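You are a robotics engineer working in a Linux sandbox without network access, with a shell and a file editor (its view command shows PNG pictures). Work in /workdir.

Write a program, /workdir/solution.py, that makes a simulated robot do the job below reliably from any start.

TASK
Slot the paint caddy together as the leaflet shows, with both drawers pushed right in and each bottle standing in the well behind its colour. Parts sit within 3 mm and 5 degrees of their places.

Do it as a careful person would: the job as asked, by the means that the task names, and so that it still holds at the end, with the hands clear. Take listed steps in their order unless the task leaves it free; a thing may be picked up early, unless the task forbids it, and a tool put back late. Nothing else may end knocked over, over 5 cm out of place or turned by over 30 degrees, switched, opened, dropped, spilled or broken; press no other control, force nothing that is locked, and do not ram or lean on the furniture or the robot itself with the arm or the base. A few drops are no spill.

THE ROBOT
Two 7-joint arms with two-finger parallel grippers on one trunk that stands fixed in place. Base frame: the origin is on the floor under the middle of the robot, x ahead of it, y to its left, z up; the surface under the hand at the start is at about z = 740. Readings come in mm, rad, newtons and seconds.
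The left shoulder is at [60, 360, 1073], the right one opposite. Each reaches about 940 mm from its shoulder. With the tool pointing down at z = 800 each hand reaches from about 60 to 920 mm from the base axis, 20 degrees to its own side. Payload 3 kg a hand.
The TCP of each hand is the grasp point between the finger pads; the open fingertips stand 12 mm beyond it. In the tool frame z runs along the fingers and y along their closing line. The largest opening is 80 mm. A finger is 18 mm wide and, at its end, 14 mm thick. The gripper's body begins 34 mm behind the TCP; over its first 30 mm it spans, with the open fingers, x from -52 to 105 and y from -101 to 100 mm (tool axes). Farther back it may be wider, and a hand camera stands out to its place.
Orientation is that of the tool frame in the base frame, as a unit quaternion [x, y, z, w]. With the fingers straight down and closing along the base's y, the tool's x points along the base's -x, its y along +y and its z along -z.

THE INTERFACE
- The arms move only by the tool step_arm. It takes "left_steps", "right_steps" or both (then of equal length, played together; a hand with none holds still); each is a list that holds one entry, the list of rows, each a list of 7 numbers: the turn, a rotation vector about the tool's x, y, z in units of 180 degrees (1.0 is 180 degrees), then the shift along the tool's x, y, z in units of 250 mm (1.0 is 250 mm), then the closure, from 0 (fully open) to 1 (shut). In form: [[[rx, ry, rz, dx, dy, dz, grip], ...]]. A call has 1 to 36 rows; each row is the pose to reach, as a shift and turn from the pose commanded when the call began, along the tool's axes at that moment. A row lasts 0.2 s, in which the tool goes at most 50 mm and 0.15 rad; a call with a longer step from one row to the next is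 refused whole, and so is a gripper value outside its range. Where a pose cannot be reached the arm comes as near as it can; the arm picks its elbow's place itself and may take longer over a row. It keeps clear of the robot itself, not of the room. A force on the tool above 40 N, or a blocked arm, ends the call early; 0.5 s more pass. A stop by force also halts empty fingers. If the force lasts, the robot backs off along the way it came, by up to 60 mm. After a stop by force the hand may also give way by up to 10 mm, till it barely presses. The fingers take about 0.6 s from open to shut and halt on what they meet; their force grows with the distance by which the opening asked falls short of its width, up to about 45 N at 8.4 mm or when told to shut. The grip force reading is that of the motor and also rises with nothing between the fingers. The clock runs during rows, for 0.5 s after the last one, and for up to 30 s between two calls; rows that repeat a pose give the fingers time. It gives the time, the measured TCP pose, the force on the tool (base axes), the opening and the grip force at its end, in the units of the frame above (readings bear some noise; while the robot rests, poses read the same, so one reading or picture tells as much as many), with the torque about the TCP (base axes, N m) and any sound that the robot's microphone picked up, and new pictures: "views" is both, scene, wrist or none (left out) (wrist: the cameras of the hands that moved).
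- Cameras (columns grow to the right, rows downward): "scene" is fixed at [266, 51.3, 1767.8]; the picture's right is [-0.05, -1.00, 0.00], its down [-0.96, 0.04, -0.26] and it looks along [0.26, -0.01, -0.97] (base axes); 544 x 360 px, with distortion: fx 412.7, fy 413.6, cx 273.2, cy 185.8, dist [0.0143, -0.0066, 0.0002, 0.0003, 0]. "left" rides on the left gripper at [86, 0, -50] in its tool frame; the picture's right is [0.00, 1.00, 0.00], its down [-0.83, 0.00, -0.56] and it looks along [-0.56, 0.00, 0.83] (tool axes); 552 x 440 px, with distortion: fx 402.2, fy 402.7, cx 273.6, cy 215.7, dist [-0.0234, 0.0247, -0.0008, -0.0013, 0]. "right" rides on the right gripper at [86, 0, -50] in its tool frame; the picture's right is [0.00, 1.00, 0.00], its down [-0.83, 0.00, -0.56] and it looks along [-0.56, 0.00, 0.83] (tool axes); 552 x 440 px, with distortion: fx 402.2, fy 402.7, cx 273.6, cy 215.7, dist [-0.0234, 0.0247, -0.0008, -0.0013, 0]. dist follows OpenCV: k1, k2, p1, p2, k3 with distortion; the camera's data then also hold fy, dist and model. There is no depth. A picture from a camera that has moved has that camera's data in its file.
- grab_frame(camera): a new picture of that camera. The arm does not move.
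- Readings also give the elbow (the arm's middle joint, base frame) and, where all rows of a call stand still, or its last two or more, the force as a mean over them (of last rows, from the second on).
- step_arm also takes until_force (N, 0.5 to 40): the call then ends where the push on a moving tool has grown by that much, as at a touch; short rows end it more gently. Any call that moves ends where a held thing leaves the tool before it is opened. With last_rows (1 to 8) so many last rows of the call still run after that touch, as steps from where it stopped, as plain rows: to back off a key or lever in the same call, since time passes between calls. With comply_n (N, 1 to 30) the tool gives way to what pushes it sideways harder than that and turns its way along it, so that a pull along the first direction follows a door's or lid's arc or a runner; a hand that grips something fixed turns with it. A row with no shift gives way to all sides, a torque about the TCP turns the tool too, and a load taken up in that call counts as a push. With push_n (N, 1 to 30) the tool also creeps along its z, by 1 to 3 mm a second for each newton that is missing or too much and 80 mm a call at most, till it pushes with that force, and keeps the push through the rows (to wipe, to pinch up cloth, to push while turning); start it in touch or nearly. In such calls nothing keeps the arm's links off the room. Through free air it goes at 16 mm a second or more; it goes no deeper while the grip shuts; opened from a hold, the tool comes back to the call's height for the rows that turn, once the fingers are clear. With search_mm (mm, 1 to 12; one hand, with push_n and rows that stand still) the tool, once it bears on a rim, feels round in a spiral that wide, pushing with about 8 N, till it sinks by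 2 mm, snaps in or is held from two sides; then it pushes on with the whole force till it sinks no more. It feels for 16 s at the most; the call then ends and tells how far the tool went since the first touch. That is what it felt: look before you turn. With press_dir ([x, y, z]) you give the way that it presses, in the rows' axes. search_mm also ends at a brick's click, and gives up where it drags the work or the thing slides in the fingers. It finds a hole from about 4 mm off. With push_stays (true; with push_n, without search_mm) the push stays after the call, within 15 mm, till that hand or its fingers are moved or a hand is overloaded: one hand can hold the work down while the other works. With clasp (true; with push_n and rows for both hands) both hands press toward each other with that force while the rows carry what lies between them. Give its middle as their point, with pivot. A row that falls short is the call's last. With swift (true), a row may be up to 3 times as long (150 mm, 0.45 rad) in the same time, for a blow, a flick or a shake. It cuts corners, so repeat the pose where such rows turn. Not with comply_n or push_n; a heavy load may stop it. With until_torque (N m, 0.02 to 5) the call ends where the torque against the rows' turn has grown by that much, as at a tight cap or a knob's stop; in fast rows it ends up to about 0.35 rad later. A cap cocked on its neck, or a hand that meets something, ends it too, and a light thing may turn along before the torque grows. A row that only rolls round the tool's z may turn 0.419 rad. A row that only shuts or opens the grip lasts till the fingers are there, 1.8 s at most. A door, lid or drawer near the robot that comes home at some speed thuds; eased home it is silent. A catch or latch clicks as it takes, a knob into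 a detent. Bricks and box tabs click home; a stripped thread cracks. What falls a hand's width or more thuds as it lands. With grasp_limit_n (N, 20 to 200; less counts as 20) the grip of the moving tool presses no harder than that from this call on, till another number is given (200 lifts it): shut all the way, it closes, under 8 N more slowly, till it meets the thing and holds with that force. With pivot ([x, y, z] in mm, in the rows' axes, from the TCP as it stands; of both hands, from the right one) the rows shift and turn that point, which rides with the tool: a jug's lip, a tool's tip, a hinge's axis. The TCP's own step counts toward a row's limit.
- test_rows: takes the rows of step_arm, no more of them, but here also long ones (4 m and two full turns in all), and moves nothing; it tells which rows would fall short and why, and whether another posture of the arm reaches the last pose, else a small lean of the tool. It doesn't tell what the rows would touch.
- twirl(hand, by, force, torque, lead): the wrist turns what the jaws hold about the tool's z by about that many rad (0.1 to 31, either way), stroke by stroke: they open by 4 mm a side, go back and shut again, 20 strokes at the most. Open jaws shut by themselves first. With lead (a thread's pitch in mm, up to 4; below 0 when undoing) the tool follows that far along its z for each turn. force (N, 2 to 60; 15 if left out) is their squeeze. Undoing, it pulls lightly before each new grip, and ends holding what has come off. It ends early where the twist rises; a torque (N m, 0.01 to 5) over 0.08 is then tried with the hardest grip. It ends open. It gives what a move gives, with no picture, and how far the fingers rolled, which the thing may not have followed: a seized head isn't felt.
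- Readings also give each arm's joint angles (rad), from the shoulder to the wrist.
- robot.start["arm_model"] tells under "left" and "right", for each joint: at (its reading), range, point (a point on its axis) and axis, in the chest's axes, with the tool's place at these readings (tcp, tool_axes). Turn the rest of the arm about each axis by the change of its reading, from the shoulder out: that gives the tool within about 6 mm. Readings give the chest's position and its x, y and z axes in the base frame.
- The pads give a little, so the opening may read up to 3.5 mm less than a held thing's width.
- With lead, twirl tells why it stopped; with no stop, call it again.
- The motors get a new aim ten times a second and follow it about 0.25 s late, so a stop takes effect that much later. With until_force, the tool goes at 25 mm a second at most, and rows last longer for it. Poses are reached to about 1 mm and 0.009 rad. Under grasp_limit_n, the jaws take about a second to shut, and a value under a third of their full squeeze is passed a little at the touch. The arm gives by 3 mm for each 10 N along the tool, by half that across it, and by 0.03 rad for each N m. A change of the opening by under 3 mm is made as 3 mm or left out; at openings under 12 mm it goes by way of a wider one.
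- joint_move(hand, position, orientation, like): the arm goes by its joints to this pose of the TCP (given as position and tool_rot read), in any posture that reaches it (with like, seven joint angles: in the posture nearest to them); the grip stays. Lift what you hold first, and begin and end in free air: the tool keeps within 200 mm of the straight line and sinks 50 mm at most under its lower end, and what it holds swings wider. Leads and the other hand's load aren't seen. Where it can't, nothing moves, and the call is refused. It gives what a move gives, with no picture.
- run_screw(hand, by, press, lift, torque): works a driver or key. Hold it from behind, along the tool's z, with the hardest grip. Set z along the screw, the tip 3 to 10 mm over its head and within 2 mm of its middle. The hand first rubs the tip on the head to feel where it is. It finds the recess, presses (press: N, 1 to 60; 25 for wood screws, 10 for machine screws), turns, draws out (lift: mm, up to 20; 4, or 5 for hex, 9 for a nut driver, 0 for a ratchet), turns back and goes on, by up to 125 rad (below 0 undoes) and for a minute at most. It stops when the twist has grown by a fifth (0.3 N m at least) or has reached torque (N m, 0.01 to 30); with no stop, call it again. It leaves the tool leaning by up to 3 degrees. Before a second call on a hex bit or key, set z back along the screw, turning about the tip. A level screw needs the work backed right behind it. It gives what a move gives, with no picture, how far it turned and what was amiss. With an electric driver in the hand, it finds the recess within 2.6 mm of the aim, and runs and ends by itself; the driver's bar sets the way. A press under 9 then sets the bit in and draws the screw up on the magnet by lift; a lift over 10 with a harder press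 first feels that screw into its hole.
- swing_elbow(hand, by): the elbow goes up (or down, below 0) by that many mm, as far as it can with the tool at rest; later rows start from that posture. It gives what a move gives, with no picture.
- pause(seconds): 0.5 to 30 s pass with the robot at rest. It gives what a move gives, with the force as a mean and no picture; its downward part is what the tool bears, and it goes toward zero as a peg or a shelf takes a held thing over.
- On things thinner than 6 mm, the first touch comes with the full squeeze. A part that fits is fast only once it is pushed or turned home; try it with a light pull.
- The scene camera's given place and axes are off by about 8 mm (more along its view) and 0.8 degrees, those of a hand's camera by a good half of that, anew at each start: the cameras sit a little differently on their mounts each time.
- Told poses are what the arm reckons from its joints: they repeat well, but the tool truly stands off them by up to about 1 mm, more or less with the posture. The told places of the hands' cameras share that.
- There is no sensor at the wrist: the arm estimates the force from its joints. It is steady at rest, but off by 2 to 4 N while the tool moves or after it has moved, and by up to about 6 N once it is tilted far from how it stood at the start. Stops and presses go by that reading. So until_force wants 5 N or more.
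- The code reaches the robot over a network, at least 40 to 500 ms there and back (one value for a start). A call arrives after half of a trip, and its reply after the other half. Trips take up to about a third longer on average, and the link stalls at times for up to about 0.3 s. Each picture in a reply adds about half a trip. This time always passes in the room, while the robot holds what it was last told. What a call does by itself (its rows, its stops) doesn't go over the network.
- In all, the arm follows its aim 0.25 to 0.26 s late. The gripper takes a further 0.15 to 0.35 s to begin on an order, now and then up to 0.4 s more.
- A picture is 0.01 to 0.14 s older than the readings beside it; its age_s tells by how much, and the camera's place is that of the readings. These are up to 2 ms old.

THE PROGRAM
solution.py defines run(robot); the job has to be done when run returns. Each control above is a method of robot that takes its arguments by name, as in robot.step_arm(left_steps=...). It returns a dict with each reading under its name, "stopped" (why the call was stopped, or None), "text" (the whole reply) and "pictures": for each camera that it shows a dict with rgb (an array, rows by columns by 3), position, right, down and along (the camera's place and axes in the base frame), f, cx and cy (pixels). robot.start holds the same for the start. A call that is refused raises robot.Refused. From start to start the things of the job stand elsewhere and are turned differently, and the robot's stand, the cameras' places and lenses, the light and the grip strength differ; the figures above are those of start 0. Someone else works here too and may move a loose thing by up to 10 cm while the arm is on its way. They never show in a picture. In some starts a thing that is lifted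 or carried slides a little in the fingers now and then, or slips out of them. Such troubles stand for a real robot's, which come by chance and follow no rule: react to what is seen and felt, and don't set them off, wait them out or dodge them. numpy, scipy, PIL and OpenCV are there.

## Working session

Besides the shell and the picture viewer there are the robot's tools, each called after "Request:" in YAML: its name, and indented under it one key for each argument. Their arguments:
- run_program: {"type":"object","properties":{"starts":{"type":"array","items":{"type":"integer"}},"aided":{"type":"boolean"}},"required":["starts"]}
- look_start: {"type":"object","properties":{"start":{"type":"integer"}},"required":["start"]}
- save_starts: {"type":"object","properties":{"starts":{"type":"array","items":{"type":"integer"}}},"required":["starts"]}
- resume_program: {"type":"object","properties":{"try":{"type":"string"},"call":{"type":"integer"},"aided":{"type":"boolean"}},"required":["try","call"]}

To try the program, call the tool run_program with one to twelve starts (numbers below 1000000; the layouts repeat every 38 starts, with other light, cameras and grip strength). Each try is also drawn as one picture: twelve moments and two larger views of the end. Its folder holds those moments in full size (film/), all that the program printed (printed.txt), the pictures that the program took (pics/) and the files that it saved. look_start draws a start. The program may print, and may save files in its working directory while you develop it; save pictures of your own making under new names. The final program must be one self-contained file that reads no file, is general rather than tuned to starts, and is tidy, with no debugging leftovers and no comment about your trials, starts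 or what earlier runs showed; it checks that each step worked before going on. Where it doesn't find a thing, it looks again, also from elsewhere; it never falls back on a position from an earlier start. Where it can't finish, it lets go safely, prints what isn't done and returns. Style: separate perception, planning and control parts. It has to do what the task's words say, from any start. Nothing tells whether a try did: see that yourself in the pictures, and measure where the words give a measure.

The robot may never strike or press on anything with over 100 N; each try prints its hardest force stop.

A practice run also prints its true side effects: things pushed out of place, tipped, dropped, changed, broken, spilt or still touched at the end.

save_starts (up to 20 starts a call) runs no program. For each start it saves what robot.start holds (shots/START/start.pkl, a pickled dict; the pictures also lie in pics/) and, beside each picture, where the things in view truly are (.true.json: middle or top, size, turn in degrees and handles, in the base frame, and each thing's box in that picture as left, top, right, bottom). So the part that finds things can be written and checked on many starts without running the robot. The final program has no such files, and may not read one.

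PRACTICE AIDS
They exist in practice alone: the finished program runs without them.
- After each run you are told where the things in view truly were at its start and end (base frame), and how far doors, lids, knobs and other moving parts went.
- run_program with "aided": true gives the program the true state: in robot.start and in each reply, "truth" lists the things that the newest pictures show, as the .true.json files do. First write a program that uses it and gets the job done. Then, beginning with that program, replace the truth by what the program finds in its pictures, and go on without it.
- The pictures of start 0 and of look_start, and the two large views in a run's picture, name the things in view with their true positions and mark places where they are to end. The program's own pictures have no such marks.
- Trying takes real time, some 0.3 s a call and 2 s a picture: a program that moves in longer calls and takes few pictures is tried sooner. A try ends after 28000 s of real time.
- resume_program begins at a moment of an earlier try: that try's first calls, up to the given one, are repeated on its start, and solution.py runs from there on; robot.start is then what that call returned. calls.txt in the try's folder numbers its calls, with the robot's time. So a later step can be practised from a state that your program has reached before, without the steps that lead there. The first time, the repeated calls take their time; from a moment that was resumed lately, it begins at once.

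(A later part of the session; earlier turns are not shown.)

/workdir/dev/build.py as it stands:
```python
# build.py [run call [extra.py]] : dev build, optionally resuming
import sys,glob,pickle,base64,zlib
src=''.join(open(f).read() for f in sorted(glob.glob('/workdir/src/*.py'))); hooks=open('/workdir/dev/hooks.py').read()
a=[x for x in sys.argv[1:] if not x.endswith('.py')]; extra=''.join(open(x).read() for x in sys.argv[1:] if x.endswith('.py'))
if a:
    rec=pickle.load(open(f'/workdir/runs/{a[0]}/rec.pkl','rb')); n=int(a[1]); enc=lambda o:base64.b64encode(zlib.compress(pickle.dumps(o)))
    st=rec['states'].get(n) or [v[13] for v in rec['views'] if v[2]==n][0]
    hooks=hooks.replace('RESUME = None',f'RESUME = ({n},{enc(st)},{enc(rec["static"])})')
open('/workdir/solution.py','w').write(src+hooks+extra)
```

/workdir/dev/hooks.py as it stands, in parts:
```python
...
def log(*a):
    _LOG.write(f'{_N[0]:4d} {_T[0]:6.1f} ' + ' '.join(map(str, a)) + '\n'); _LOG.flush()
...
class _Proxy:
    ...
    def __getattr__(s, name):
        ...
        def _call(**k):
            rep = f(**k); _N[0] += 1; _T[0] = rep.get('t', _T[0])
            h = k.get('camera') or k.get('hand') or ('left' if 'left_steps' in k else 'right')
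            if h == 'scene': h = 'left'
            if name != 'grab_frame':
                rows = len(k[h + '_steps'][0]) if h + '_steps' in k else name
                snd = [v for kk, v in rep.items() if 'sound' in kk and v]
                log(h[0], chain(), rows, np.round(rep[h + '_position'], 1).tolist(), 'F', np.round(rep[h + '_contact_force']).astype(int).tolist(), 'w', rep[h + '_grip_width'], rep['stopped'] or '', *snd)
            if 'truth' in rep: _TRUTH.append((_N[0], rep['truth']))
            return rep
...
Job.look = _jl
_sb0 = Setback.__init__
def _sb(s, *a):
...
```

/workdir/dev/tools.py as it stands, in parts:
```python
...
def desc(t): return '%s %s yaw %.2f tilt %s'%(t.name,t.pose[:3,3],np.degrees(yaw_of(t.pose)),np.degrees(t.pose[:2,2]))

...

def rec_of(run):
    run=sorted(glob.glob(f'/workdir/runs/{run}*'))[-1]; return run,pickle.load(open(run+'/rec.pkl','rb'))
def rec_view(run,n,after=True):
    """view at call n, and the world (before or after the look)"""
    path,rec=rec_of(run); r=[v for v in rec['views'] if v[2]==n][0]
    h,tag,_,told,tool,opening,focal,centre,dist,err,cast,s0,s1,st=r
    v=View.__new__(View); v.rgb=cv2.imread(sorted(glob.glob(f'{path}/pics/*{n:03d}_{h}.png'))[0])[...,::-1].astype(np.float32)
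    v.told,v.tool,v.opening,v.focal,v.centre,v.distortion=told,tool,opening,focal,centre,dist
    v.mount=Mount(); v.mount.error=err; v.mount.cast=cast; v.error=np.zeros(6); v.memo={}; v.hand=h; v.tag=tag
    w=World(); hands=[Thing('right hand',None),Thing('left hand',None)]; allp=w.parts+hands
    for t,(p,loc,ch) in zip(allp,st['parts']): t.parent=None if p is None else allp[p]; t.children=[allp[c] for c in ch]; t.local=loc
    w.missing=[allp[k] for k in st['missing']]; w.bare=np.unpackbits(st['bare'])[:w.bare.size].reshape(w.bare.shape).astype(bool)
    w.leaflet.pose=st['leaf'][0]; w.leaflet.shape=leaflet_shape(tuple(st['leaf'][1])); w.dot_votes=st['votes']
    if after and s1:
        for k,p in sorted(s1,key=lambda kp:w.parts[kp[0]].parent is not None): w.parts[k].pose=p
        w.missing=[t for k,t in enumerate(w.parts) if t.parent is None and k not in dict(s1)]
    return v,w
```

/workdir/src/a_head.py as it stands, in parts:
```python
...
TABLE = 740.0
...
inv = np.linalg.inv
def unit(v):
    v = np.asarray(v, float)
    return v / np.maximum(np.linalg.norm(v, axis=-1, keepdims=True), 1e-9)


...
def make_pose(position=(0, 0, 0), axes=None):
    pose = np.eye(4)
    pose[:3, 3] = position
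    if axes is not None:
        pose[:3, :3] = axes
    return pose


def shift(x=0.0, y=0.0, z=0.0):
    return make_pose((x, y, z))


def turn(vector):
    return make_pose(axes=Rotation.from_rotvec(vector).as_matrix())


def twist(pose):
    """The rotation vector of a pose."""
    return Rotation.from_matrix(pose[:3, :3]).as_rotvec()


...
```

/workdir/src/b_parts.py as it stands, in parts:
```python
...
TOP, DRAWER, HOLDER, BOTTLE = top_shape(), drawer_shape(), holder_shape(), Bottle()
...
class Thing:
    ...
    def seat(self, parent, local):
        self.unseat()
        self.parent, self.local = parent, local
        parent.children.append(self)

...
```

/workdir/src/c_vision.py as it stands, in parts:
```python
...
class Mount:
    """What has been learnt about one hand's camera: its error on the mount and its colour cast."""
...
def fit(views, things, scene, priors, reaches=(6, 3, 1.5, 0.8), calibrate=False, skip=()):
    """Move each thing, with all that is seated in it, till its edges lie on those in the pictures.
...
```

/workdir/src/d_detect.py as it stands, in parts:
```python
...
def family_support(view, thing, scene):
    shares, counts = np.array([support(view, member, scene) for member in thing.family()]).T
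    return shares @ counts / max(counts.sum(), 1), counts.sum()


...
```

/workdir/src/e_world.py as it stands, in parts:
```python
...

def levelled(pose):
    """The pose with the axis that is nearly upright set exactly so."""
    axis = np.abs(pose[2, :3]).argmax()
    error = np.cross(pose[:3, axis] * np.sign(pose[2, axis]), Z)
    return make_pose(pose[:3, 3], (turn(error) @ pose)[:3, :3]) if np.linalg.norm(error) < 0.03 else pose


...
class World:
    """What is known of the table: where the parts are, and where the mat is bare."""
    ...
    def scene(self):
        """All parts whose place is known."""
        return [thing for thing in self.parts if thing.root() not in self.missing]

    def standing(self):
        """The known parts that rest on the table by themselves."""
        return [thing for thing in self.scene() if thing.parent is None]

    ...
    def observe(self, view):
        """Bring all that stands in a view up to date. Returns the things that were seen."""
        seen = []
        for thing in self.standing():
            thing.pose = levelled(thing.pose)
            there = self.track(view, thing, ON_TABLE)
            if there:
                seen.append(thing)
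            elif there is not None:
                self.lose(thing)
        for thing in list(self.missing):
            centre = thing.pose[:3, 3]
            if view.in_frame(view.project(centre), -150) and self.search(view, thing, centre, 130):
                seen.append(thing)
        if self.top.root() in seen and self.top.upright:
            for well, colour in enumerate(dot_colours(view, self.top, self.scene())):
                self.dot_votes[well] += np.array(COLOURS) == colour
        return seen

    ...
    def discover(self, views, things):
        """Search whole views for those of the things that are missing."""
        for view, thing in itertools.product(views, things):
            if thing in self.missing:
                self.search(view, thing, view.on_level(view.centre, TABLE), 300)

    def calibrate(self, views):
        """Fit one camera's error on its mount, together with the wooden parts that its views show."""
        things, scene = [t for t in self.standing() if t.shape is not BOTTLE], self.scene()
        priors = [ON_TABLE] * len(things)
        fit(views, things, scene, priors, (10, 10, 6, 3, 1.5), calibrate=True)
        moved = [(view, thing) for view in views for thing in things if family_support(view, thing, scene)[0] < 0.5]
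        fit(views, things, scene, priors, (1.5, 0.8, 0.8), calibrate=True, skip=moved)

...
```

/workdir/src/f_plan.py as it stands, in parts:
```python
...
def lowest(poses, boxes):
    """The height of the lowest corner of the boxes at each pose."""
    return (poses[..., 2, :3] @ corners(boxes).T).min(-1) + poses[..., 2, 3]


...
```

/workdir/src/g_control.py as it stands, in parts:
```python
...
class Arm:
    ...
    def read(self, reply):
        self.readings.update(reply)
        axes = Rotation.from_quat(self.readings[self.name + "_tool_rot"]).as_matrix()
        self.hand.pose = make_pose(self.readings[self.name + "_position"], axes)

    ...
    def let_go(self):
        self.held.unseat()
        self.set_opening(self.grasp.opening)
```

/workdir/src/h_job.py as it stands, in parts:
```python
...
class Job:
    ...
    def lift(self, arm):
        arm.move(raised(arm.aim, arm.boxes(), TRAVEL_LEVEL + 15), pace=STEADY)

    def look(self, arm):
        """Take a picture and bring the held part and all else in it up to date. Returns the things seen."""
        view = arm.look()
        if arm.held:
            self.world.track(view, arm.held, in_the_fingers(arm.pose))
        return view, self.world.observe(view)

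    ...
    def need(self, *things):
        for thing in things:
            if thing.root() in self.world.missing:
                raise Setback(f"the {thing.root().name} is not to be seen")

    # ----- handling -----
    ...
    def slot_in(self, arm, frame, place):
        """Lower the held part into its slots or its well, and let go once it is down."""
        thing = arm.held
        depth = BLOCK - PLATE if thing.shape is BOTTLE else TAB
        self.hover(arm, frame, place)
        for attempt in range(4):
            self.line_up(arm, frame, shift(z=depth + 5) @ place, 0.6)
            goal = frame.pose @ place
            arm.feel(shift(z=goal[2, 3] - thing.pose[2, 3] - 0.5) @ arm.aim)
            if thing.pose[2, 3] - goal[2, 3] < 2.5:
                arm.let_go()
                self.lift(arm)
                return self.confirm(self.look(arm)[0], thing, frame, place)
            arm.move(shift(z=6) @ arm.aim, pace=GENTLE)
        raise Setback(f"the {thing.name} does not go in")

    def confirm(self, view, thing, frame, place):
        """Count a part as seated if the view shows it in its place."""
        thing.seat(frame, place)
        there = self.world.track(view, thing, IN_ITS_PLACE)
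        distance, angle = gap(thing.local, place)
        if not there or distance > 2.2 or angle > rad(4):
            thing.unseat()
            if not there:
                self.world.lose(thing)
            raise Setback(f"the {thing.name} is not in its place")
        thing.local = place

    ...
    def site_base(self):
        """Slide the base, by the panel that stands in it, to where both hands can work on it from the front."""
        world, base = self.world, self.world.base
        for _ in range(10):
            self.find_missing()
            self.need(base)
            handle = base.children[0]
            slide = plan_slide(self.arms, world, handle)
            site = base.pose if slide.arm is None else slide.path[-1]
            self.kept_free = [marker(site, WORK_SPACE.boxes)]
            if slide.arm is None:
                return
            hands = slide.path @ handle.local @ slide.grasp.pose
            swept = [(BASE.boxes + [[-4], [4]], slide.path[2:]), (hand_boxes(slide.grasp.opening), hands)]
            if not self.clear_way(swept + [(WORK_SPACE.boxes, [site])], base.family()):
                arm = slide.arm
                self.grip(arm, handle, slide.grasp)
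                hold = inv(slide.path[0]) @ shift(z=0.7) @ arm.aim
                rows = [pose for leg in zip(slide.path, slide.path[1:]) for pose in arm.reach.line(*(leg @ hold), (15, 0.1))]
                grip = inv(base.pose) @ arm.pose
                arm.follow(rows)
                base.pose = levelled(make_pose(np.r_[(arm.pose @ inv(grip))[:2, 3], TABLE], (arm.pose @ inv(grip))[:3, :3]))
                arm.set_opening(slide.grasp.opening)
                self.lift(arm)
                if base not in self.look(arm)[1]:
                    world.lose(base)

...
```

Request:
run_program:
  starts: [0]
  aided: true

```text
start 0: the program ran to its end; ended at 426 s after 228 calls; force stops 0; side effects: none; picture: runs/012_start0/film.png
truly, at the start (base frame, mm): slotted caddy base middle [506.0, 57.0, 748.0], turned -8.0 degrees; short upright panel middle [533.0, 224.0, 778.0], turned -55.0 degrees; short upright panel middle [567.0, 248.0, 778.0], turned -55.0 degrees; short upright panel middle [602.0, 272.0, 778.0], turned -55.0 degrees; long back panel middle [636.0, 296.0, 778.0], turned -55.0 degrees; caddy top middle [711.0, -199.0, 751.0], turned -86.0 degrees; small caddy drawer middle [451.0, -110.0, 761.0], turned 26.0 degrees; small caddy drawer middle [578.0, -227.0, 761.0], turned -92.0 degrees; sealed red wash middle [664.0, 25.0, 779.0], turned -91.0 degrees; sealed green wash middle [718.0, -76.0, 779.0], turned 150.0 degrees; sealed blue wash middle [622.0, -53.0, 779.0], turned -6.0 degrees; panel holder middle [585.0, 260.0, 748.0], turned -55.0 degrees; pink mould half middle [580.0, 510.0, 749.0], turned -97.0 degrees; clamp bar middle [680.0, 475.0, 745.0], turned -87.0 degrees
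truly, at the end (base frame, mm): slotted caddy base middle [509.0, 160.0, 756.0], turned -36.0 degrees; short upright panel middle [500.0, -66.0, 743.0], turned -104.0 degrees; short upright panel middle [527.0, 6.0, 743.0], turned 23.0 degrees; short upright panel middle [602.0, 272.0, 778.0], turned -55.0 degrees; long back panel middle [637.0, 296.0, 778.0], turned -55.0 degrees; caddy top middle [711.0, -199.0, 751.0], turned -86.0 degrees; small caddy drawer middle [449.0, -116.0, 761.0], turned 24.0 degrees; small caddy drawer middle [578.0, -227.0, 761.0], turned -92.0 degrees; sealed red wash middle [664.0, 25.0, 779.0], turned -91.0 degrees; sealed green wash middle [718.0, -76.0, 779.0], turned 150.0 degrees; sealed blue wash middle [622.0, -53.0, 779.0], turned -6.0 degrees; model barrel middle [475.0, -615.0, 752.0], turned -90.0 degrees; pink mould half middle [580.0, 510.0, 749.0], turned -97.0 degrees; figurine middle [565.0, -605.0, 753.0], turned -75.0 degrees; brown box left front ear middle [464.0, -715.0, 741.0], turned to -0.0 degrees (shut 90.0, open 0.0); model altar middle [655.0, -610.0, 750.0], turned -99.0 degrees
truly, parts that move: brown box left side turns from 90 (shut) to 0 (open) degrees: -0 at the start, -0 to -0 on the way, -0 at the end; brown box left front ear turns from 90 (shut) to 0 (open) degrees: -0 at the start, -0 to -0 on the way, -0 at the end
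second short panel: the short panel is not in its place
second short panel: the base is not to be seen
second short panel: the base is not to be seen
second short panel: the base is not to be seen
second short panel: the base is not to be seen
Not done: the second short panel and all after it
```

```bash
cd /workdir; head -120 runs/012_start0/log.txt | cut -c1-230
```

```text
   1    1.8 l travel>withdraw>go>move 6 [399.6, 479.7, 1080.0] F [1, 1, -1] w 79.9 
   2    3.3 r survey>travel>go>move 5 [440.3, -320.0, 1065.1] F [0, 1, -1] w 79.9 
   4    5.4 r survey>travel>go>move 7 [689.8, -319.7, 1064.0] F [-1, 1, -3] w 79.9 
   6    7.6 r survey>travel>go>move 7 [690.0, -50.3, 1064.8] F [0, 1, 0] w 79.9 
   8   11.0 r travel>withdraw>go>move 13 [399.7, -479.7, 1079.8] F [2, 0, 0] w 79.9 
   9   13.2 l survey>travel>go>move 7 [439.9, 239.8, 1064.9] F [1, 1, -1] w 79.9 
  11   15.4 l survey>travel>go>move 7 [690.2, 240.7, 1064.5] F [1, 0, -1] w 79.9 
  13   18.2 l survey>travel>go>move 10 [439.7, -30.3, 1065.5] F [0, 2, -3] w 79.9 
  15   25.8 l get_bearings>travel>go>move 9 [469.1, 23.8, 942.1] F [0, 1, -1] w 79.9 
  17   29.4 l get_bearings>travel>go>move 15 [509.1, 50.8, 946.9] F [1, 1, -1] w 79.9 
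  19   32.3 l get_bearings>travel>go>move 11 [470.8, 167.1, 913.8] F [1, 1, -1] w 79.9 
  21   35.2 l get_bearings>travel>go>move 11 [533.9, 88.4, 942.1] F [1, 1, -2] w 79.9 
  23   41.2 l travel>withdraw>go>move 20 [399.3, 480.2, 1080.5] F [-1, 1, -1] w 79.9 
  24   43.9 r get_bearings>travel>go>move 11 [419.0, -75.9, 947.9] F [1, 0, -2] w 79.9 
  26   47.6 r get_bearings>travel>go>move 15 [458.7, -104.2, 952.4] F [1, 2, -2] w 79.9 
  28   50.1 r get_bearings>travel>go>move 9 [431.4, -170.9, 942.6] F [2, -1, -1] w 79.9 
  30   52.8 r get_bearings>travel>go>move 10 [482.0, -144.1, 947.0] F [0, -2, -1] w 79.9 
  31   52.8 MOUNT right [-2.36  1.92  3.49] [0.23 0.08 0.28]
  31   52.8 MOUNT left [ 0.77  2.92 -3.72] [-0.19 -0.07 -0.15]
  31   52.8 AT panel holder [583.76 260.56 736.62] -55.4
  31   52.8 AT top [ 722.62 -198.58  742.3 ] -86.1
  31   52.8 AT base [506.6   56.31 739.91] -7.7
  31   52.8 AT drawer [ 577.47 -226.78  740.39] -92.2
  31   52.8 AT drawer [ 451.38 -110.33  740.45] 25.7
  31   52.8 AT red bottle [662.01  25.29 739.96] -1.4
  31   52.8 AT green bottle [717.57 -76.83 739.98] -0.4
  31   52.8 AT blue bottle [621.92 -53.65 739.97] -2.6
  31   52.8 LEAF [799.56  18.  ] [-225.  225.]
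  31   52.8 ===== fit_part
  32   55.8 l fetch>pick>grip>set_opening 2 [399.6, 479.9, 1080.4] F [0, 1, -2] w 24.1 
  33   60.2 r travel>withdraw>go>move 19 [400.0, -480.6, 1080.3] F [1, -1, 1] w 79.9 
  34   62.8 l grip>travel>go>move 10 [530.9, 224.4, 856.3] F [1, 1, -2] w 24.1 
  35   62.8 l LOOK fit_part>fetch>pick>grip panel holder:1.7/0.1 base:3.2/0.3  cpu0.1
  36   64.0 l fetch>pick>grip>move 2 [532.5, 224.1, 842.2] F [0, 2, -1] w 24.1 
  37   67.3 l fetch>pick>grip>feel 14 [532.9, 223.0, 788.6] F [0, 2, -1] w 24.1 
  38   67.3 l LOOK fit_part>fetch>pick>grip panel holder:0.5/0.1 base:13.5/0.5  cpu0.1
  39   68.8 l fetch>pick>grip>set_opening 2 [532.9, 223.0, 788.6] F [0, 2, -1] w 5.5 
  40   70.0 l fit_part>fetch>pick>move 3 [533.1, 222.9, 800.7] F [0, 1, -2] w 5.5 
  41   71.6 l fetch>pick>lift>move 5 [532.5, 223.2, 887.3] F [0, 0, -1] w 5.5 
  42   73.9 l hover>travel>go>move 9 [492.3, 57.6, 886.8] F [0, 1, -2] w 5.5 
  43   73.9 l LOOK fit_short_panel>fit_part>slot_in>hover drawer:0.5/0.4 blue bottle:4.2/0.9 HELD short panel d=[-0.33  0.26 -0.07] r=[ 0.09 -0.4   0.23] sup=[ 0.9 68. ]  cpu0.1
  44   77.8 l view_point>travel>go>move 15 [461.5, 82.9, 981.1] F [2, 0, -3] w 5.5 
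  45   77.8 l LOOK slot_in>hover>find_missing>view_point panel holder:1.2/0.2 drawer:3.7/0.5 drawer:3.0/0.1 HELD short panel d=[-0.08  0.08  0.04] r=[-0.01 -0.03 -0.17] sup=[ 0.96 68.  ] missing ['base'] cpu0.3
  46   82.5 l view_point>travel>go>move 17 [443.1, 26.6, 1047.5] F [1, 1, -2] w 5.5 
  47   82.5 l LOOK slot_in>hover>find_missing>view_point panel holder:0.7/0.2 top:7.0/0.1 drawer:2.3/4.0 drawer:1.9/0.1 red bottle:1.9/1.2 green bottle:3.0/3.3 blue bottle:3.1/6.8 base:FOUND[505.  56.] HELD short panel d=[ 0.04  0
  48   88.9 l hover>travel>go>move 27 [504.1, 51.5, 887.0] F [1, 1, -2] w 5.5 
  49   88.9 l LOOK fit_short_panel>fit_part>slot_in>hover base:2.1/0.1 drawer:2.3/4.6 drawer:2.3/0.3 blue bottle:3.1/9.9 HELD short panel d=[0.1  0.06 0.06] r=[0.11 0.05 0.09] sup=[ 0.93 68.  ] missing ['top'] cpu0.3
  50   91.8 l fit_part>slot_in>line_up>move 10 [505.2, 52.0, 801.8] F [0, 1, -1] w 5.5 
  51   91.8 l LOOK fit_short_panel>fit_part>slot_in>line_up base:0.4/0.0 HELD short panel d=[ 0.07 -0.1  -0.06] r=[ 0.02  0.04 -0.02] sup=[ 0.81 68.  ] missing ['top'] cpu0.2
  52   93.8 l fit_short_panel>fit_part>slot_in>feel 4 [505.7, 52.2, 788.7] F [0, 1, 0] w 5.5 stopped in row 4 (left hand): the force on the tool changed by as much as was asked; the commanded pose now lies on the row's line, as fa
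  53   95.2 l fit_part>slot_in>let_go>set_opening 2 [505.7, 52.2, 788.7] F [0, 1, 0] w 24.4 
  54   96.6 l fit_part>slot_in>lift>move 4 [505.0, 52.2, 856.9] F [1, 1, -3] w 24.4 
  55   96.6 l LOOK fit_short_panel>fit_part>slot_in base:0.6/0.1 drawer:0.5/0.4 blue bottle:0.2/4.5 short panel:0.3/0.1 missing ['top'] cpu0.2
  55   96.6 ===== site_base
  56  100.4 l travel>withdraw>go>move 14 [399.0, 479.7, 1080.9] F [0, 1, -2] w 24.4 
  57  103.2 r view_point>travel>go>move 10 [678.6, -205.2, 981.5] F [0, -2, -1] w 79.9 
  58  103.2 r LOOK site_base>find_missing>view_point drawer:5.5/0.5 green bottle:3.3/4.7 blue bottle:3.8/0.3 top:FOUND[ 711. -199.]  cpu0.5
  59  105.6 r site_base>grip>set_opening 2 [678.4, -205.3, 981.5] F [0, 0, -1] w 24.1 
  60  108.5 r grip>travel>go>move 12 [505.0, 54.2, 858.5] F [3, -1, -1] w 24.1 
  61  108.5 r LOOK site_base>grip panel holder:4.2/0.2 base:2.5/0.2  cpu0.1
  62  109.7 r site_base>grip>move 2 [505.9, 54.0, 843.8] F [2, 0, 1] w 24.1 
  63  112.8 r site_base>grip>feel 13 [505.6, 55.0, 792.1] F [1, 0, -1] w 24.1 
  64  112.8 r LOOK site_base>grip base:0.1/0.1  cpu0.1
  65  114.3 r site_base>grip>set_opening 2 [505.8, 54.8, 792.1] F [2, 0, 0] w 5.5 
  66  119.7 r site_base 24 [477.4, 78.2, 792.8] F [1, -2, -1] w 5.5 
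  67  120.9 r site_base>set_opening 2 [477.5, 78.2, 792.8] F [1, -1, -1] w 24.4 
  68  122.2 r site_base>lift>move 4 [477.3, 78.3, 857.4] F [0, -2, 1] w 24.4 
  69  122.2 r LOOK site_base panel holder:2.4/0.5 base:0.9/0.4  cpu0.1
  69  122.2 ===== fit_part
  70  126.3 r travel>withdraw>go>move 15 [399.3, -480.2, 1079.0] F [0, -2, 0] w 24.4 
  71  128.8 l grip>travel>go>move 10 [569.1, 249.2, 856.9] F [0, 1, -1] w 24.4 
  72  128.8 l LOOK fit_part>fetch>pick>grip panel holder:3.2/0.4 base:2.4/0.3  cpu0.1
  73  130.0 l fetch>pick>grip>move 2 [567.2, 247.7, 843.0] F [0, 1, -1] w 24.4 
  74  133.4 l fetch>pick>grip>feel 14 [567.9, 247.4, 789.0] F [2, 0, -2] w 24.4 
  75  133.4 l LOOK fit_part>fetch>pick>grip panel holder:0.4/0.2  cpu0.1
  76  134.9 l fetch>pick>grip>set_opening 2 [567.9, 247.7, 789.2] F [1, 0, -2] w 5.5 
  77  136.1 l fit_part>fetch>pick>move 3 [567.6, 247.6, 801.3] F [1, 1, -1] w 5.5 
  78  137.6 l fetch>pick>lift>move 5 [567.4, 247.6, 887.5] F [1, 1, -1] w 5.5 
  79  141.6 l hover>travel>go>move 17 [509.2, 22.7, 888.0] F [0, 0, -2] w 5.5 
  80  141.6 l LOOK fit_short_panel>fit_part>slot_in>hover panel holder:1.0/0.2 base:2.5/0.2 red bottle:1.1/2.2 blue bottle:3.2/0.7 HELD short panel d=[-0.07  0.35 -0.02] r=[-0.03 -0.27 -0.13] sup=[ 0.97 68.  ]  cpu0.1
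  81  144.4 l fit_part>slot_in>line_up>move 10 [509.0, 20.8, 802.0] F [0, 0, -2] w 5.5 
  82  144.4 l LOOK fit_short_panel>fit_part>slot_in>line_up panel holder:0.9/0.7 base:0.4/0.2 HELD short panel d=[ 0.04  0.13 -0.05] r=[-0.    0.01 -0.07] sup=[ 0.94 68.  ]  cpu0.1
  83  145.9 l fit_short_panel>fit_part>slot_in>feel 4 [509.3, 21.2, 789.0] F [1, 1, 0] w 5.5 
  84  147.3 l fit_part>slot_in>let_go>set_opening 2 [509.3, 21.2, 789.0] F [1, 1, -2] w 24.4 
  85  148.6 l fit_part>slot_in>lift>move 4 [508.7, 20.9, 857.4] F [-1, 0, -2] w 24.4 
  86  148.6 l LOOK fit_short_panel>fit_part>slot_in panel holder:0.6/0.3 base:0.4/0.3 blue bottle:0.5/2.7 short panel:0.6/0.4  cpu0.1
  86  148.6 SETBACK fit_short_panel>fit_part>slot_in>confirm the short panel is not in its place
  86  148.6 ===== recover
  86  148.6 ===== fit_part
  87  152.0 l travel>withdraw>go>move 13 [400.1, 480.4, 1079.2] F [-1, 0, -2] w 24.4 
  88  155.4 r grip>travel>go>move 14 [507.6, 23.3, 861.7] F [0, -1, -1] w 24.4 
  89  155.4 r LOOK fit_part>fetch>pick>grip panel holder:5.5/0.3 base:2.8/0.2 short panel:2.1/0.2 missing ['red bottle'] cpu0.1
  90  156.6 r fetch>pick>grip>move 2 [510.8, 23.2, 846.5] F [1, -1, 1] w 24.4 
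  91  160.1 r fetch>pick>grip>feel 15 [510.2, 23.1, 788.4] F [2, 0, 0] w 24.4 
  92  160.1 r LOOK fit_part>fetch>pick>grip base:0.4/0.3 missing ['red bottle'] cpu0.1
  93  161.7 r fetch>pick>grip>set_opening 2 [510.2, 23.0, 788.4] F [1, 0, 0] w 5.5 
  94  162.8 r fit_part>fetch>pick>move 3 [510.4, 22.9, 800.4] F [3, 0, -1] w 5.5 
  95  164.4 r fetch>pick>lift>move 5 [510.8, 23.1, 887.0] F [1, 3, -2] w 5.5 
  96  165.5 r hover>travel>go>move 3 [509.5, 20.7, 888.0] F [2, 0, -3] w 5.5 
  97  165.5 r LOOK fit_short_panel>fit_part>slot_in>hover blue bottle:4.1/4.3 red bottle:FOUND[663.  24.] HELD short panel d=[ 2.28  0.01 -3.4 ] r=[ 0.45 -0.26 -0.12] sup=[ 0.98 58.  ] missing ['panel holder', 'base'] cpu0.5
  98  168.6 r view_point>travel>go>move 9 [522.7, 190.4, 963.9] F [-1, 1, 2] w 5.5 
  99  168.6 r LOOK slot_in>hover>find_missing>view_point panel holder:FOUND[585. 260.] HELD short panel d=[-1.08  0.09 -0.63] r=[-0.23 -1.7  -0.12] sup=[ 0.86 58.  ] missing ['base'] cpu0.5
 100  171.3 r view_point>travel>go>move 8 [453.8, 52.2, 982.2] F [2, 1, 1] w 5.5 
 101  171.3 r LOOK slot_in>hover>find_missing>view_point panel holder:0.9/0.3 red bottle:0.1/0.1 HELD short panel d=[ 1.1  -0.05  0.53] r=[-0.02  1.62  0.22] sup=[ 0.93 58.  ] missing ['base', 'drawer'] cpu0.3
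 102  176.2 r view_point>travel>go>move 17 [506.6, 26.3, 1047.9] F [1, -1, -2] w 5.5 
 103  176.2 r LOOK slot_in>hover>find_missing>view_point panel holder:1.1/0.2 red bottle:0.6/5.2 HELD short panel d=[ 0.02  0.15 -0.14] r=[-0.27  0.01 -0.11] sup=[ 0.91 58.  ] missing ['base', 'drawer', 'blue bottle'] cpu0.3
 104  183.9 r view_point>travel>go>move 31 [424.5, 104.3, 1047.8] F [2, 1, 0] w 5.5 
 105  183.9 r LOOK slot_in>hover>find_missing>view_point panel holder:0.5/0.2 drawer:1.8/0.3 drawer:FOUND[ 449. -116.] HELD short panel d=[ 0.07 -0.11  0.08] r=[-0.04  0.11  0.09] sup=[ 1. 58.] missing ['base', 'blue bottle'] cpu0
 105  183.9 SETBACK fit_part>slot_in>hover>need the base is not to be seen
 105  183.9 ===== recover
 106  187.9 r set_down>travel>go>move 13 [512.5, 23.8, 883.8] F [0, 0, 0] w 5.5 
 107  187.9 r LOOK recover>set_down panel holder:2.0/0.2 red bottle:0.9/2.2 HELD short panel d=[-0.31  0.02  0.22] r=[ 0.27  0.04 -0.21] sup=[ 1. 58.] missing ['base', 'blue bottle'] cpu0.3
 108  190.8 r recover>set_down>move 10 [511.8, 24.1, 796.6] F [0, 0, 0] w 5.5 
 109  192.2 r recover>set_down>feel 4 [512.1, 24.2, 784.2] F [0, 0, 0] w 5.5 
 110  193.5 r recover>set_down>let_go>set_opening 2 [512.2, 24.0, 784.2] F [0, 0, 0] w 24.4 
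 111  195.1 r recover>set_down>lift>move 5 [512.0, 24.3, 861.2] F [-1, 2, 2] w 24.4 
 112  195.1 r LOOK recover>set_down missing ['base', 'blue bottle', 'panel holder', 'red bottle', 'short panel'] cpu0.5
 112  195.1 ===== fit_part
 113  197.2 r fetch>find_missing>view_point>set_opening 2 [512.0, 24.3, 861.1] F [-1, 2, 2] w 79.5 
 114  199.0 r view_point>travel>go>move 6 [453.6, 52.4, 981.3] F [1, 1, 0] w 79.5 
```

View /workdir/runs/012_start0/film.png

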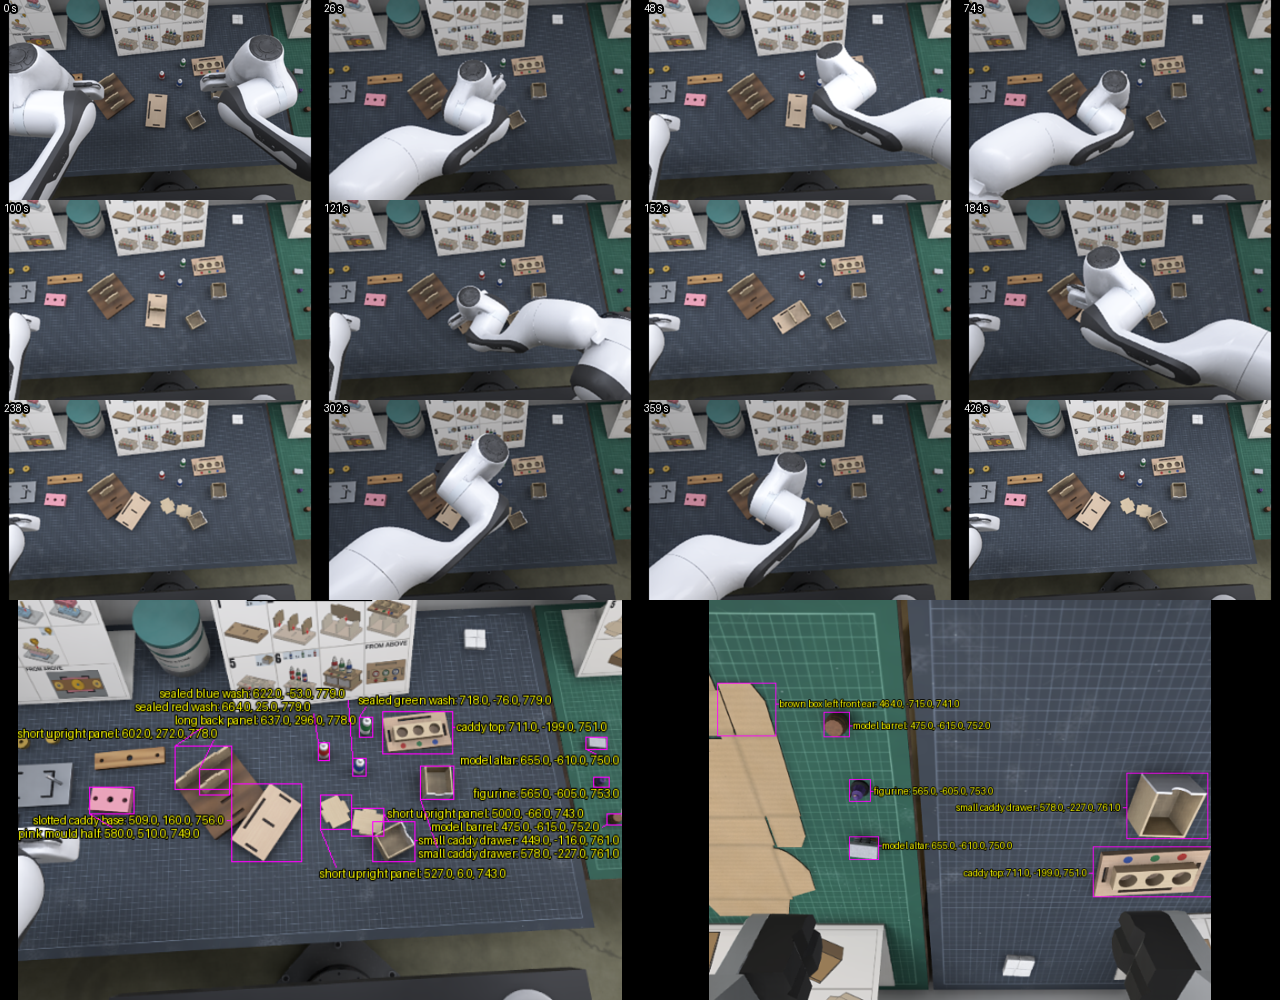

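```bash
cd /workdir; python - <<'EOF'
import re
p='src/e_world.py'; s=open(p).read()
s=s.replace('''def levelled(pose):
    """The pose with the axis that is nearly upright set exactly so."""
    axis = np.abs(pose[2, :3]).argmax()
    error = np.cross(pose[:3, axis] * np.sign(pose[2, axis]), Z)
    return make_pose(pose[:3, 3], (turn(error) @ pose)[:3, :3]) if np.linalg.norm(error) < 0.03 else pose
''','''def set_on_table(thing):
    """Correct a thing's pose so that it rests flat on the table, on the side that is nearest to it."""
    pose = thing.pose
    axis = np.abs(pose[2, :3]).argmax()
    up = pose[:3, axis] * np.sign(pose[2, axis])
    pose = make_pose(pose[:3, 3], (turn(unit(np.cross(up, Z)) * np.arccos(min(up[2], 1))) @ pose)[:3, :3])
    thing.pose = shift(z=TABLE - lowest(pose, thing.shape.boxes)) @ pose
''')
s=s.replace("            thing.pose = levelled(thing.pose)\n","            set_on_table(thing)\n")
s=s.replace('''        fit(views, things, scene, priors, (10, 10, 6, 3, 1.5), calibrate=True)
''','''        for thing in things:
            set_on_table(thing)
        fit(views, things, scene, priors, (10, 10, 6, 3, 1.5), calibrate=True)
''')
open(p,'w').write(s)
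EOF
cat > tmp/t20.py <<'EOF'
exec(open('/workdir/dev/tools.py').read())
run=sys.argv[1]; path,rec=rec_of(run); start=int(path.split('start')[-1])
M={'left':Mount(),'right':Mount()}; V=[]
for r in rec['views']:
    if 'get_bearings' in r[1] or 'survey' in r[1] and r[2]<32:
        v,_=rec_view(run,r[2]); v.mount=M[v.hand]; V.append(v)
w=World(); t0=time.time()
w.discover(V[:6],[t for t in w.missing if t.shape is not BOTTLE]); print(time.time()-t0)
for t in w.standing(): print(desc(t))
for h in ('left','right'):
    own=[v for v in V if v.hand==h]; w.calibrate(own); print(h,M[h].error[:3],np.degrees(M[h].error[3:]),time.time()-t0)
    for t in w.standing(): print(desc(t),[ '%.2f/%d'%family_support(v,t,w.scene()) for v in own])
    print(np.array([np.r_[v.error[:3],np.degrees(v.error[3:])] for v in own]))
EOF
python tmp/t20.py 012
```

```text
Traceback (most recent call last):
  File "/workdir/tmp/t20.py", line 6, in <module>
    v,_=rec_view(run,r[2]); v.mount=M[v.hand]; V.append(v)
        ~~~~~~~~^^^^^^^^^^
  File "<string>", line 91, in rec_view
IndexError: list index out of range
```

```bash
cd /workdir; ls runs/012_start0/pics/*.png | head -30 | xargs -n1 basename | tr '\n' ' '; ls runs/012_start0/pics/*.png | wc -l;  ls runs/012_start0/pics/*.png | tail -3; head -8 runs/012_start0/calls.txt
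```

```text
000_left.png 000_right.png 000_scene.png 003_right.png 006_right.png 008_right.png 012_left.png 014_left.png 017_left.png 020_left.png 022_left.png 025_left.png 027_left.png 031_right.png 034_right.png 036_right.png 039_right.png 044_left.png 048_left.png 054_left.png 056_left.png 059_left.png 062_left.png 064_left.png 069_left.png 073_right.png 077_right.png 080_right.png 087_right.png 091_left.png 94
runs/012_start0/pics/261_left.png
runs/012_start0/pics/263_left.png
runs/012_start0/pics/265_left.png
1 1.8 s step_arm
2 3.3 s step_arm
3 3.4 s grab_frame
4 5.4 s step_arm
5 5.4 s grab_frame
6 7.6 s step_arm
7 7.6 s grab_frame
8 11.0 s step_arm
```

```bash
cd /workdir; python - <<'EOF'
p='dev/tools.py'; s=open(p).read()
s=s.replace("""v.rgb=cv2.imread(sorted(glob.glob(f'{path}/pics/*{n:03d}_{h}.png'))[0])[...,::-1].astype(np.float32)""",
"""pics=[f for f in sorted(glob.glob(f'{path}/pics/*.png'),key=lambda f:int(os.path.basename(f).split('_')[0])) if 'scene' not in f and not os.path.basename(f).startswith('000')]; pics=pics[len(pics)-len(rec['views']):]
    f=pics[[x[2] for x in rec['views']].index(n)]; assert h in f; v.rgb=cv2.imread(f)[...,::-1].astype(np.float32)""")
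s=s.replace("def rec_of(run):","import functools\n@functools.cache\ndef rec_of(run):")
open(p,'w').write(s)
EOF
python tmp/t20.py 012
```

```text
4.111772537231445
panel holder [581.15 258.81 731.15] yaw -55.58 tilt [ 0.07 -0.18]
top [ 708.42 -196.58  744.95] yaw -86.04 tilt [-0.28  0.34]
base [501.51  55.92 732.32] yaw -7.86 tilt [ 0.2  -0.06]
drawer [ 575.93 -224.53  743.83] yaw -91.96 tilt [-0.41 -0.12]
drawer [ 448.87 -109.24  744.16] yaw 25.99 tilt [-0.22  0.12]
left [ 0.54  4.01 -6.1 ] [-0.18 -0.   -0.18] 5.04009747505188
panel holder [584.28 260.05 739.52] yaw -55.41 tilt [ 0.04 -0.15] ['0.99/459', '0.96/331', '0.95/133', '0.93/169', '0.95/166', '0.96/101', '1.00/73']
top [ 709.85 -198.83  740.49] yaw -86.15 tilt [0.02 0.01] ['0.00/0', '0.00/0', '0.95/336', '0.00/0', '0.00/0', '0.95/470', '0.00/0']
base [505.83  56.74 739.59] yaw -7.73 tilt [ 0.04 -0.01] ['1.00/288', '1.00/64', '1.00/304', '1.00/304', '1.00/304', '1.00/304', '1.00/304']
drawer [ 576.62 -226.35  740.45] yaw -92.20 tilt [-0.07  0.11] ['0.00/0', '0.00/0', '1.00/42', '0.00/0', '0.00/0', '0.80/138', '1.00/8']
drawer [ 450.53 -109.8   740.11] yaw 25.87 tilt [0.09 0.1 ] ['0.00/0', '0.00/0', '1.00/138', '1.00/45', '1.00/49', '1.00/134', '1.00/124']
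[[ 0.18  0.01 -0.27 -0.    0.03 -0.  ]
 [ 0.01  0.15 -0.27 -0.01  0.    0.01]
 [-0.04 -0.06  0.5   0.02 -0.01 -0.01]
 [-0.05 -0.09 -0.03  0.02 -0.   -0.01]
 [-0.02  0.07  0.12 -0.01 -0.01  0.01]
 [-0.09 -0.06 -0.03 -0.   -0.01 -0.01]
 [ 0.02  0.   -0.04 -0.01 -0.    0.02]]
right [-2.4   1.95  3.78] [0.25 0.09 0.29] 5.836101770401001
panel holder [584.96 259.06 740.  ] yaw -55.42 tilt [ 0. -0.] ['0.00/0', '0.00/0', '0.90/30', '0.00/0', '0.00/0', '0.00/0', '0.00/0']
top [ 710.29 -198.98  740.49] yaw -86.09 tilt [-0.02 -0.08] ['0.94/419', '0.98/560', '0.99/558', '1.00/71', '0.00/0', '1.00/7', '0.00/0']
base [506.62  56.36 739.63] yaw -7.73 tilt [ 0.02 -0.04] ['0.00/0', '0.00/0', '1.00/68', '1.00/123', '1.00/109', '1.00/304', '1.00/179']
drawer [ 577.47 -226.67  739.9 ] yaw -92.25 tilt [-0.02  0.06] ['1.00/138', '1.00/92', '1.00/92', '1.00/78', '1.00/55', '1.00/53', '1.00/22']
drawer [ 451.35 -110.22  740.17] yaw 25.75 tilt [-0.04  0.12] ['1.00/134', '0.00/0', '0.00/0', '1.00/138', '1.00/138', '0.99/138', '1.00/138']
[[ 0.21  0.1   0.3  -0.01  0.01 -0.01]
 [ 0.15 -0.4  -0.06  0.04  0.01  0.02]
 [-0.06 -0.21  0.16  0.   -0.03  0.06]
 [-0.09  0.31 -0.26 -0.03  0.02 -0.04]
 [-0.1   0.14  0.11 -0.01 -0.   -0.02]
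 [-0.19 -0.05  0.05  0.01  0.02 -0.03]
 [ 0.06  0.11 -0.29 -0.01 -0.02  0.01]]
```

```bash
cd /workdir; python - <<'EOF'
p='src/h_job.py'; s=open(p).read()
s=s.replace('''                arm.let_go()
                self.lift(arm)
                return self.confirm(self.look(arm)[0], thing, frame, place)
''','''                arm.let_go()
                thing.seat(frame, place)
                self.lift(arm)
                return self.confirm(self.look(arm)[0], thing)
''')
s=s.replace('''    def confirm(self, view, thing, frame, place):
        """Count a part as seated if the view shows it in its place."""
        thing.seat(frame, place)
''','''    def confirm(self, view, thing):
        """Go on counting a part as seated only if the view shows it in its place."""
        place = thing.local
''')
s=s.replace('''                base.pose = levelled(make_pose(np.r_[(arm.pose @ inv(grip))[:2, 3], TABLE], (arm.pose @ inv(grip))[:3, :3]))
''','''                base.pose = arm.pose @ inv(grip)
''')
open(p,'w').write(s)
p='dev/hooks.py'; s=open(p).read()
s=s.replace("rep['stopped'] or '', *snd)","(rep['stopped'] or '')[:16]+(rep['stopped'] or '')[30:70], *snd)")
s=s.replace("_sb0 = Setback","""_tr0 = World.track
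def _tr(w, view, thing, prior, *a, **k):
    p0 = thing.pose; out = _tr0(w, view, thing, prior, *a, **k)
    if sys._getframe(1).f_code.co_name in ('confirm', 'inspect'):
        d = inv(p0) @ thing.pose; log('CONFIRM', thing.name, out, d[:3, 3], np.degrees(twist(d)), np.round(family_support(view, thing, w.scene()), 2))
    return out
World.track = _tr
_df0 = drawer_front
def drawer_front(*a):
    out = _df0(*a); log('FRONT', out); return out
_sb0 = Setback""")
open(p,'w').write(s)
EOF
python dev/build.py
```

```text
(no output)
```

Request:
run_program:
  starts: [0]
  aided: true

```text
start 0: the program ran to its end; ended at 327 s after 200 calls; force stops 0; side effects: none; picture: runs/013_start0/film.png
truly, at the start (base frame, mm): slotted caddy base middle [506.0, 57.0, 748.0], turned -8.0 degrees; short upright panel middle [533.0, 224.0, 778.0], turned -55.0 degrees; short upright panel middle [567.0, 248.0, 778.0], turned -55.0 degrees; short upright panel middle [602.0, 272.0, 778.0], turned -55.0 degrees; long back panel middle [636.0, 296.0, 778.0], turned -55.0 degrees; caddy top middle [711.0, -199.0, 751.0], turned -86.0 degrees; small caddy drawer middle [451.0, -110.0, 761.0], turned 26.0 degrees; small caddy drawer middle [578.0, -227.0, 761.0], turned -92.0 degrees; sealed red wash middle [664.0, 25.0, 779.0], turned -91.0 degrees; sealed green wash middle [718.0, -76.0, 779.0], turned 150.0 degrees; sealed blue wash middle [622.0, -53.0, 779.0], turned -6.0 degrees; panel holder middle [585.0, 260.0, 748.0], turned -55.0 degrees; pink mould half middle [580.0, 510.0, 749.0], turned -97.0 degrees; clamp bar middle [680.0, 475.0, 745.0], turned -87.0 degrees
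truly, at the end (base frame, mm): slotted caddy base middle [500.0, 59.0, 748.0], turned -74.0 degrees; short upright panel middle [496.0, 58.0, 778.0], turned -165.0 degrees; short upright panel middle [478.0, 122.0, 778.0], turned 16.0 degrees; short upright panel middle [514.0, -5.0, 778.0], turned 16.0 degrees; long back panel middle [636.0, 296.0, 778.0], turned -55.0 degrees; caddy top middle [711.0, -199.0, 751.0], turned -86.0 degrees; small caddy drawer middle [451.0, -110.0, 761.0], turned 26.0 degrees; small caddy drawer middle [500.0, -374.0, 761.0], turned 30.0 degrees; sealed red wash middle [664.0, 25.0, 779.0], turned -91.0 degrees; sealed green wash middle [718.0, -76.0, 779.0], turned 150.0 degrees; sealed blue wash middle [622.0, -53.0, 779.0], turned -6.0 degrees; model barrel middle [475.0, -615.0, 752.0], turned -90.0 degrees; figurine middle [565.0, -605.0, 753.0], turned -75.0 degrees; brown box left front ear middle [464.0, -715.0, 741.0], turned to -0.0 degrees (shut 90.0, open 0.0); model altar middle [655.0, -610.0, 750.0], turned -99.0 degrees; brown box left side middle [551.0, -714.0, 741.0], turned to -0.0 degrees (shut 90.0, open 0.0)
truly, parts that move: brown box left side turns from 90 (shut) to 0 (open) degrees: -0 at the start, -0 to -0 on the way, -0 at the end; brown box left back ear turns from 90 (shut) to 0 (open) degrees: 0 at the start, 0 to 0 on the way, 0 at the end; brown box left front ear turns from 90 (shut) to 0 (open) degrees: -0 at the start, -0 to -0 on the way, -0 at the end
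third short panel: the short panel is not in its place
third short panel: the short panel has been moved
^^^^^^^^^^^^^^^^^^^^^^^^^^^^^^^^^^^^^^^^^^^^^^^^^^^
  File "solution.py", line 1596, in clear_way
    self.park(in_way[0], plan_parking(self.arms, world, in_way[0], keep_out + self.kept_free), depth + 1)
                         ~~~~~~~~~~~~^^^^^^^^^^^^^^^^^^^^^^^^^^^^^^^^^^^^^^^^^^^^^^^^^^^^^^^^
  File "solution.py", line 1118, in plan_parking
    return plan_transfers(arms, world, thing, [thing.pose], spots, MOVING_GRASPS[thing.shape], costs)[0]
                                                                   ~~~~~~~~~~~~~^^^^^^^^^^^^^
KeyError: <<run_path>.Shape object at 0x7fddca733a80>
```

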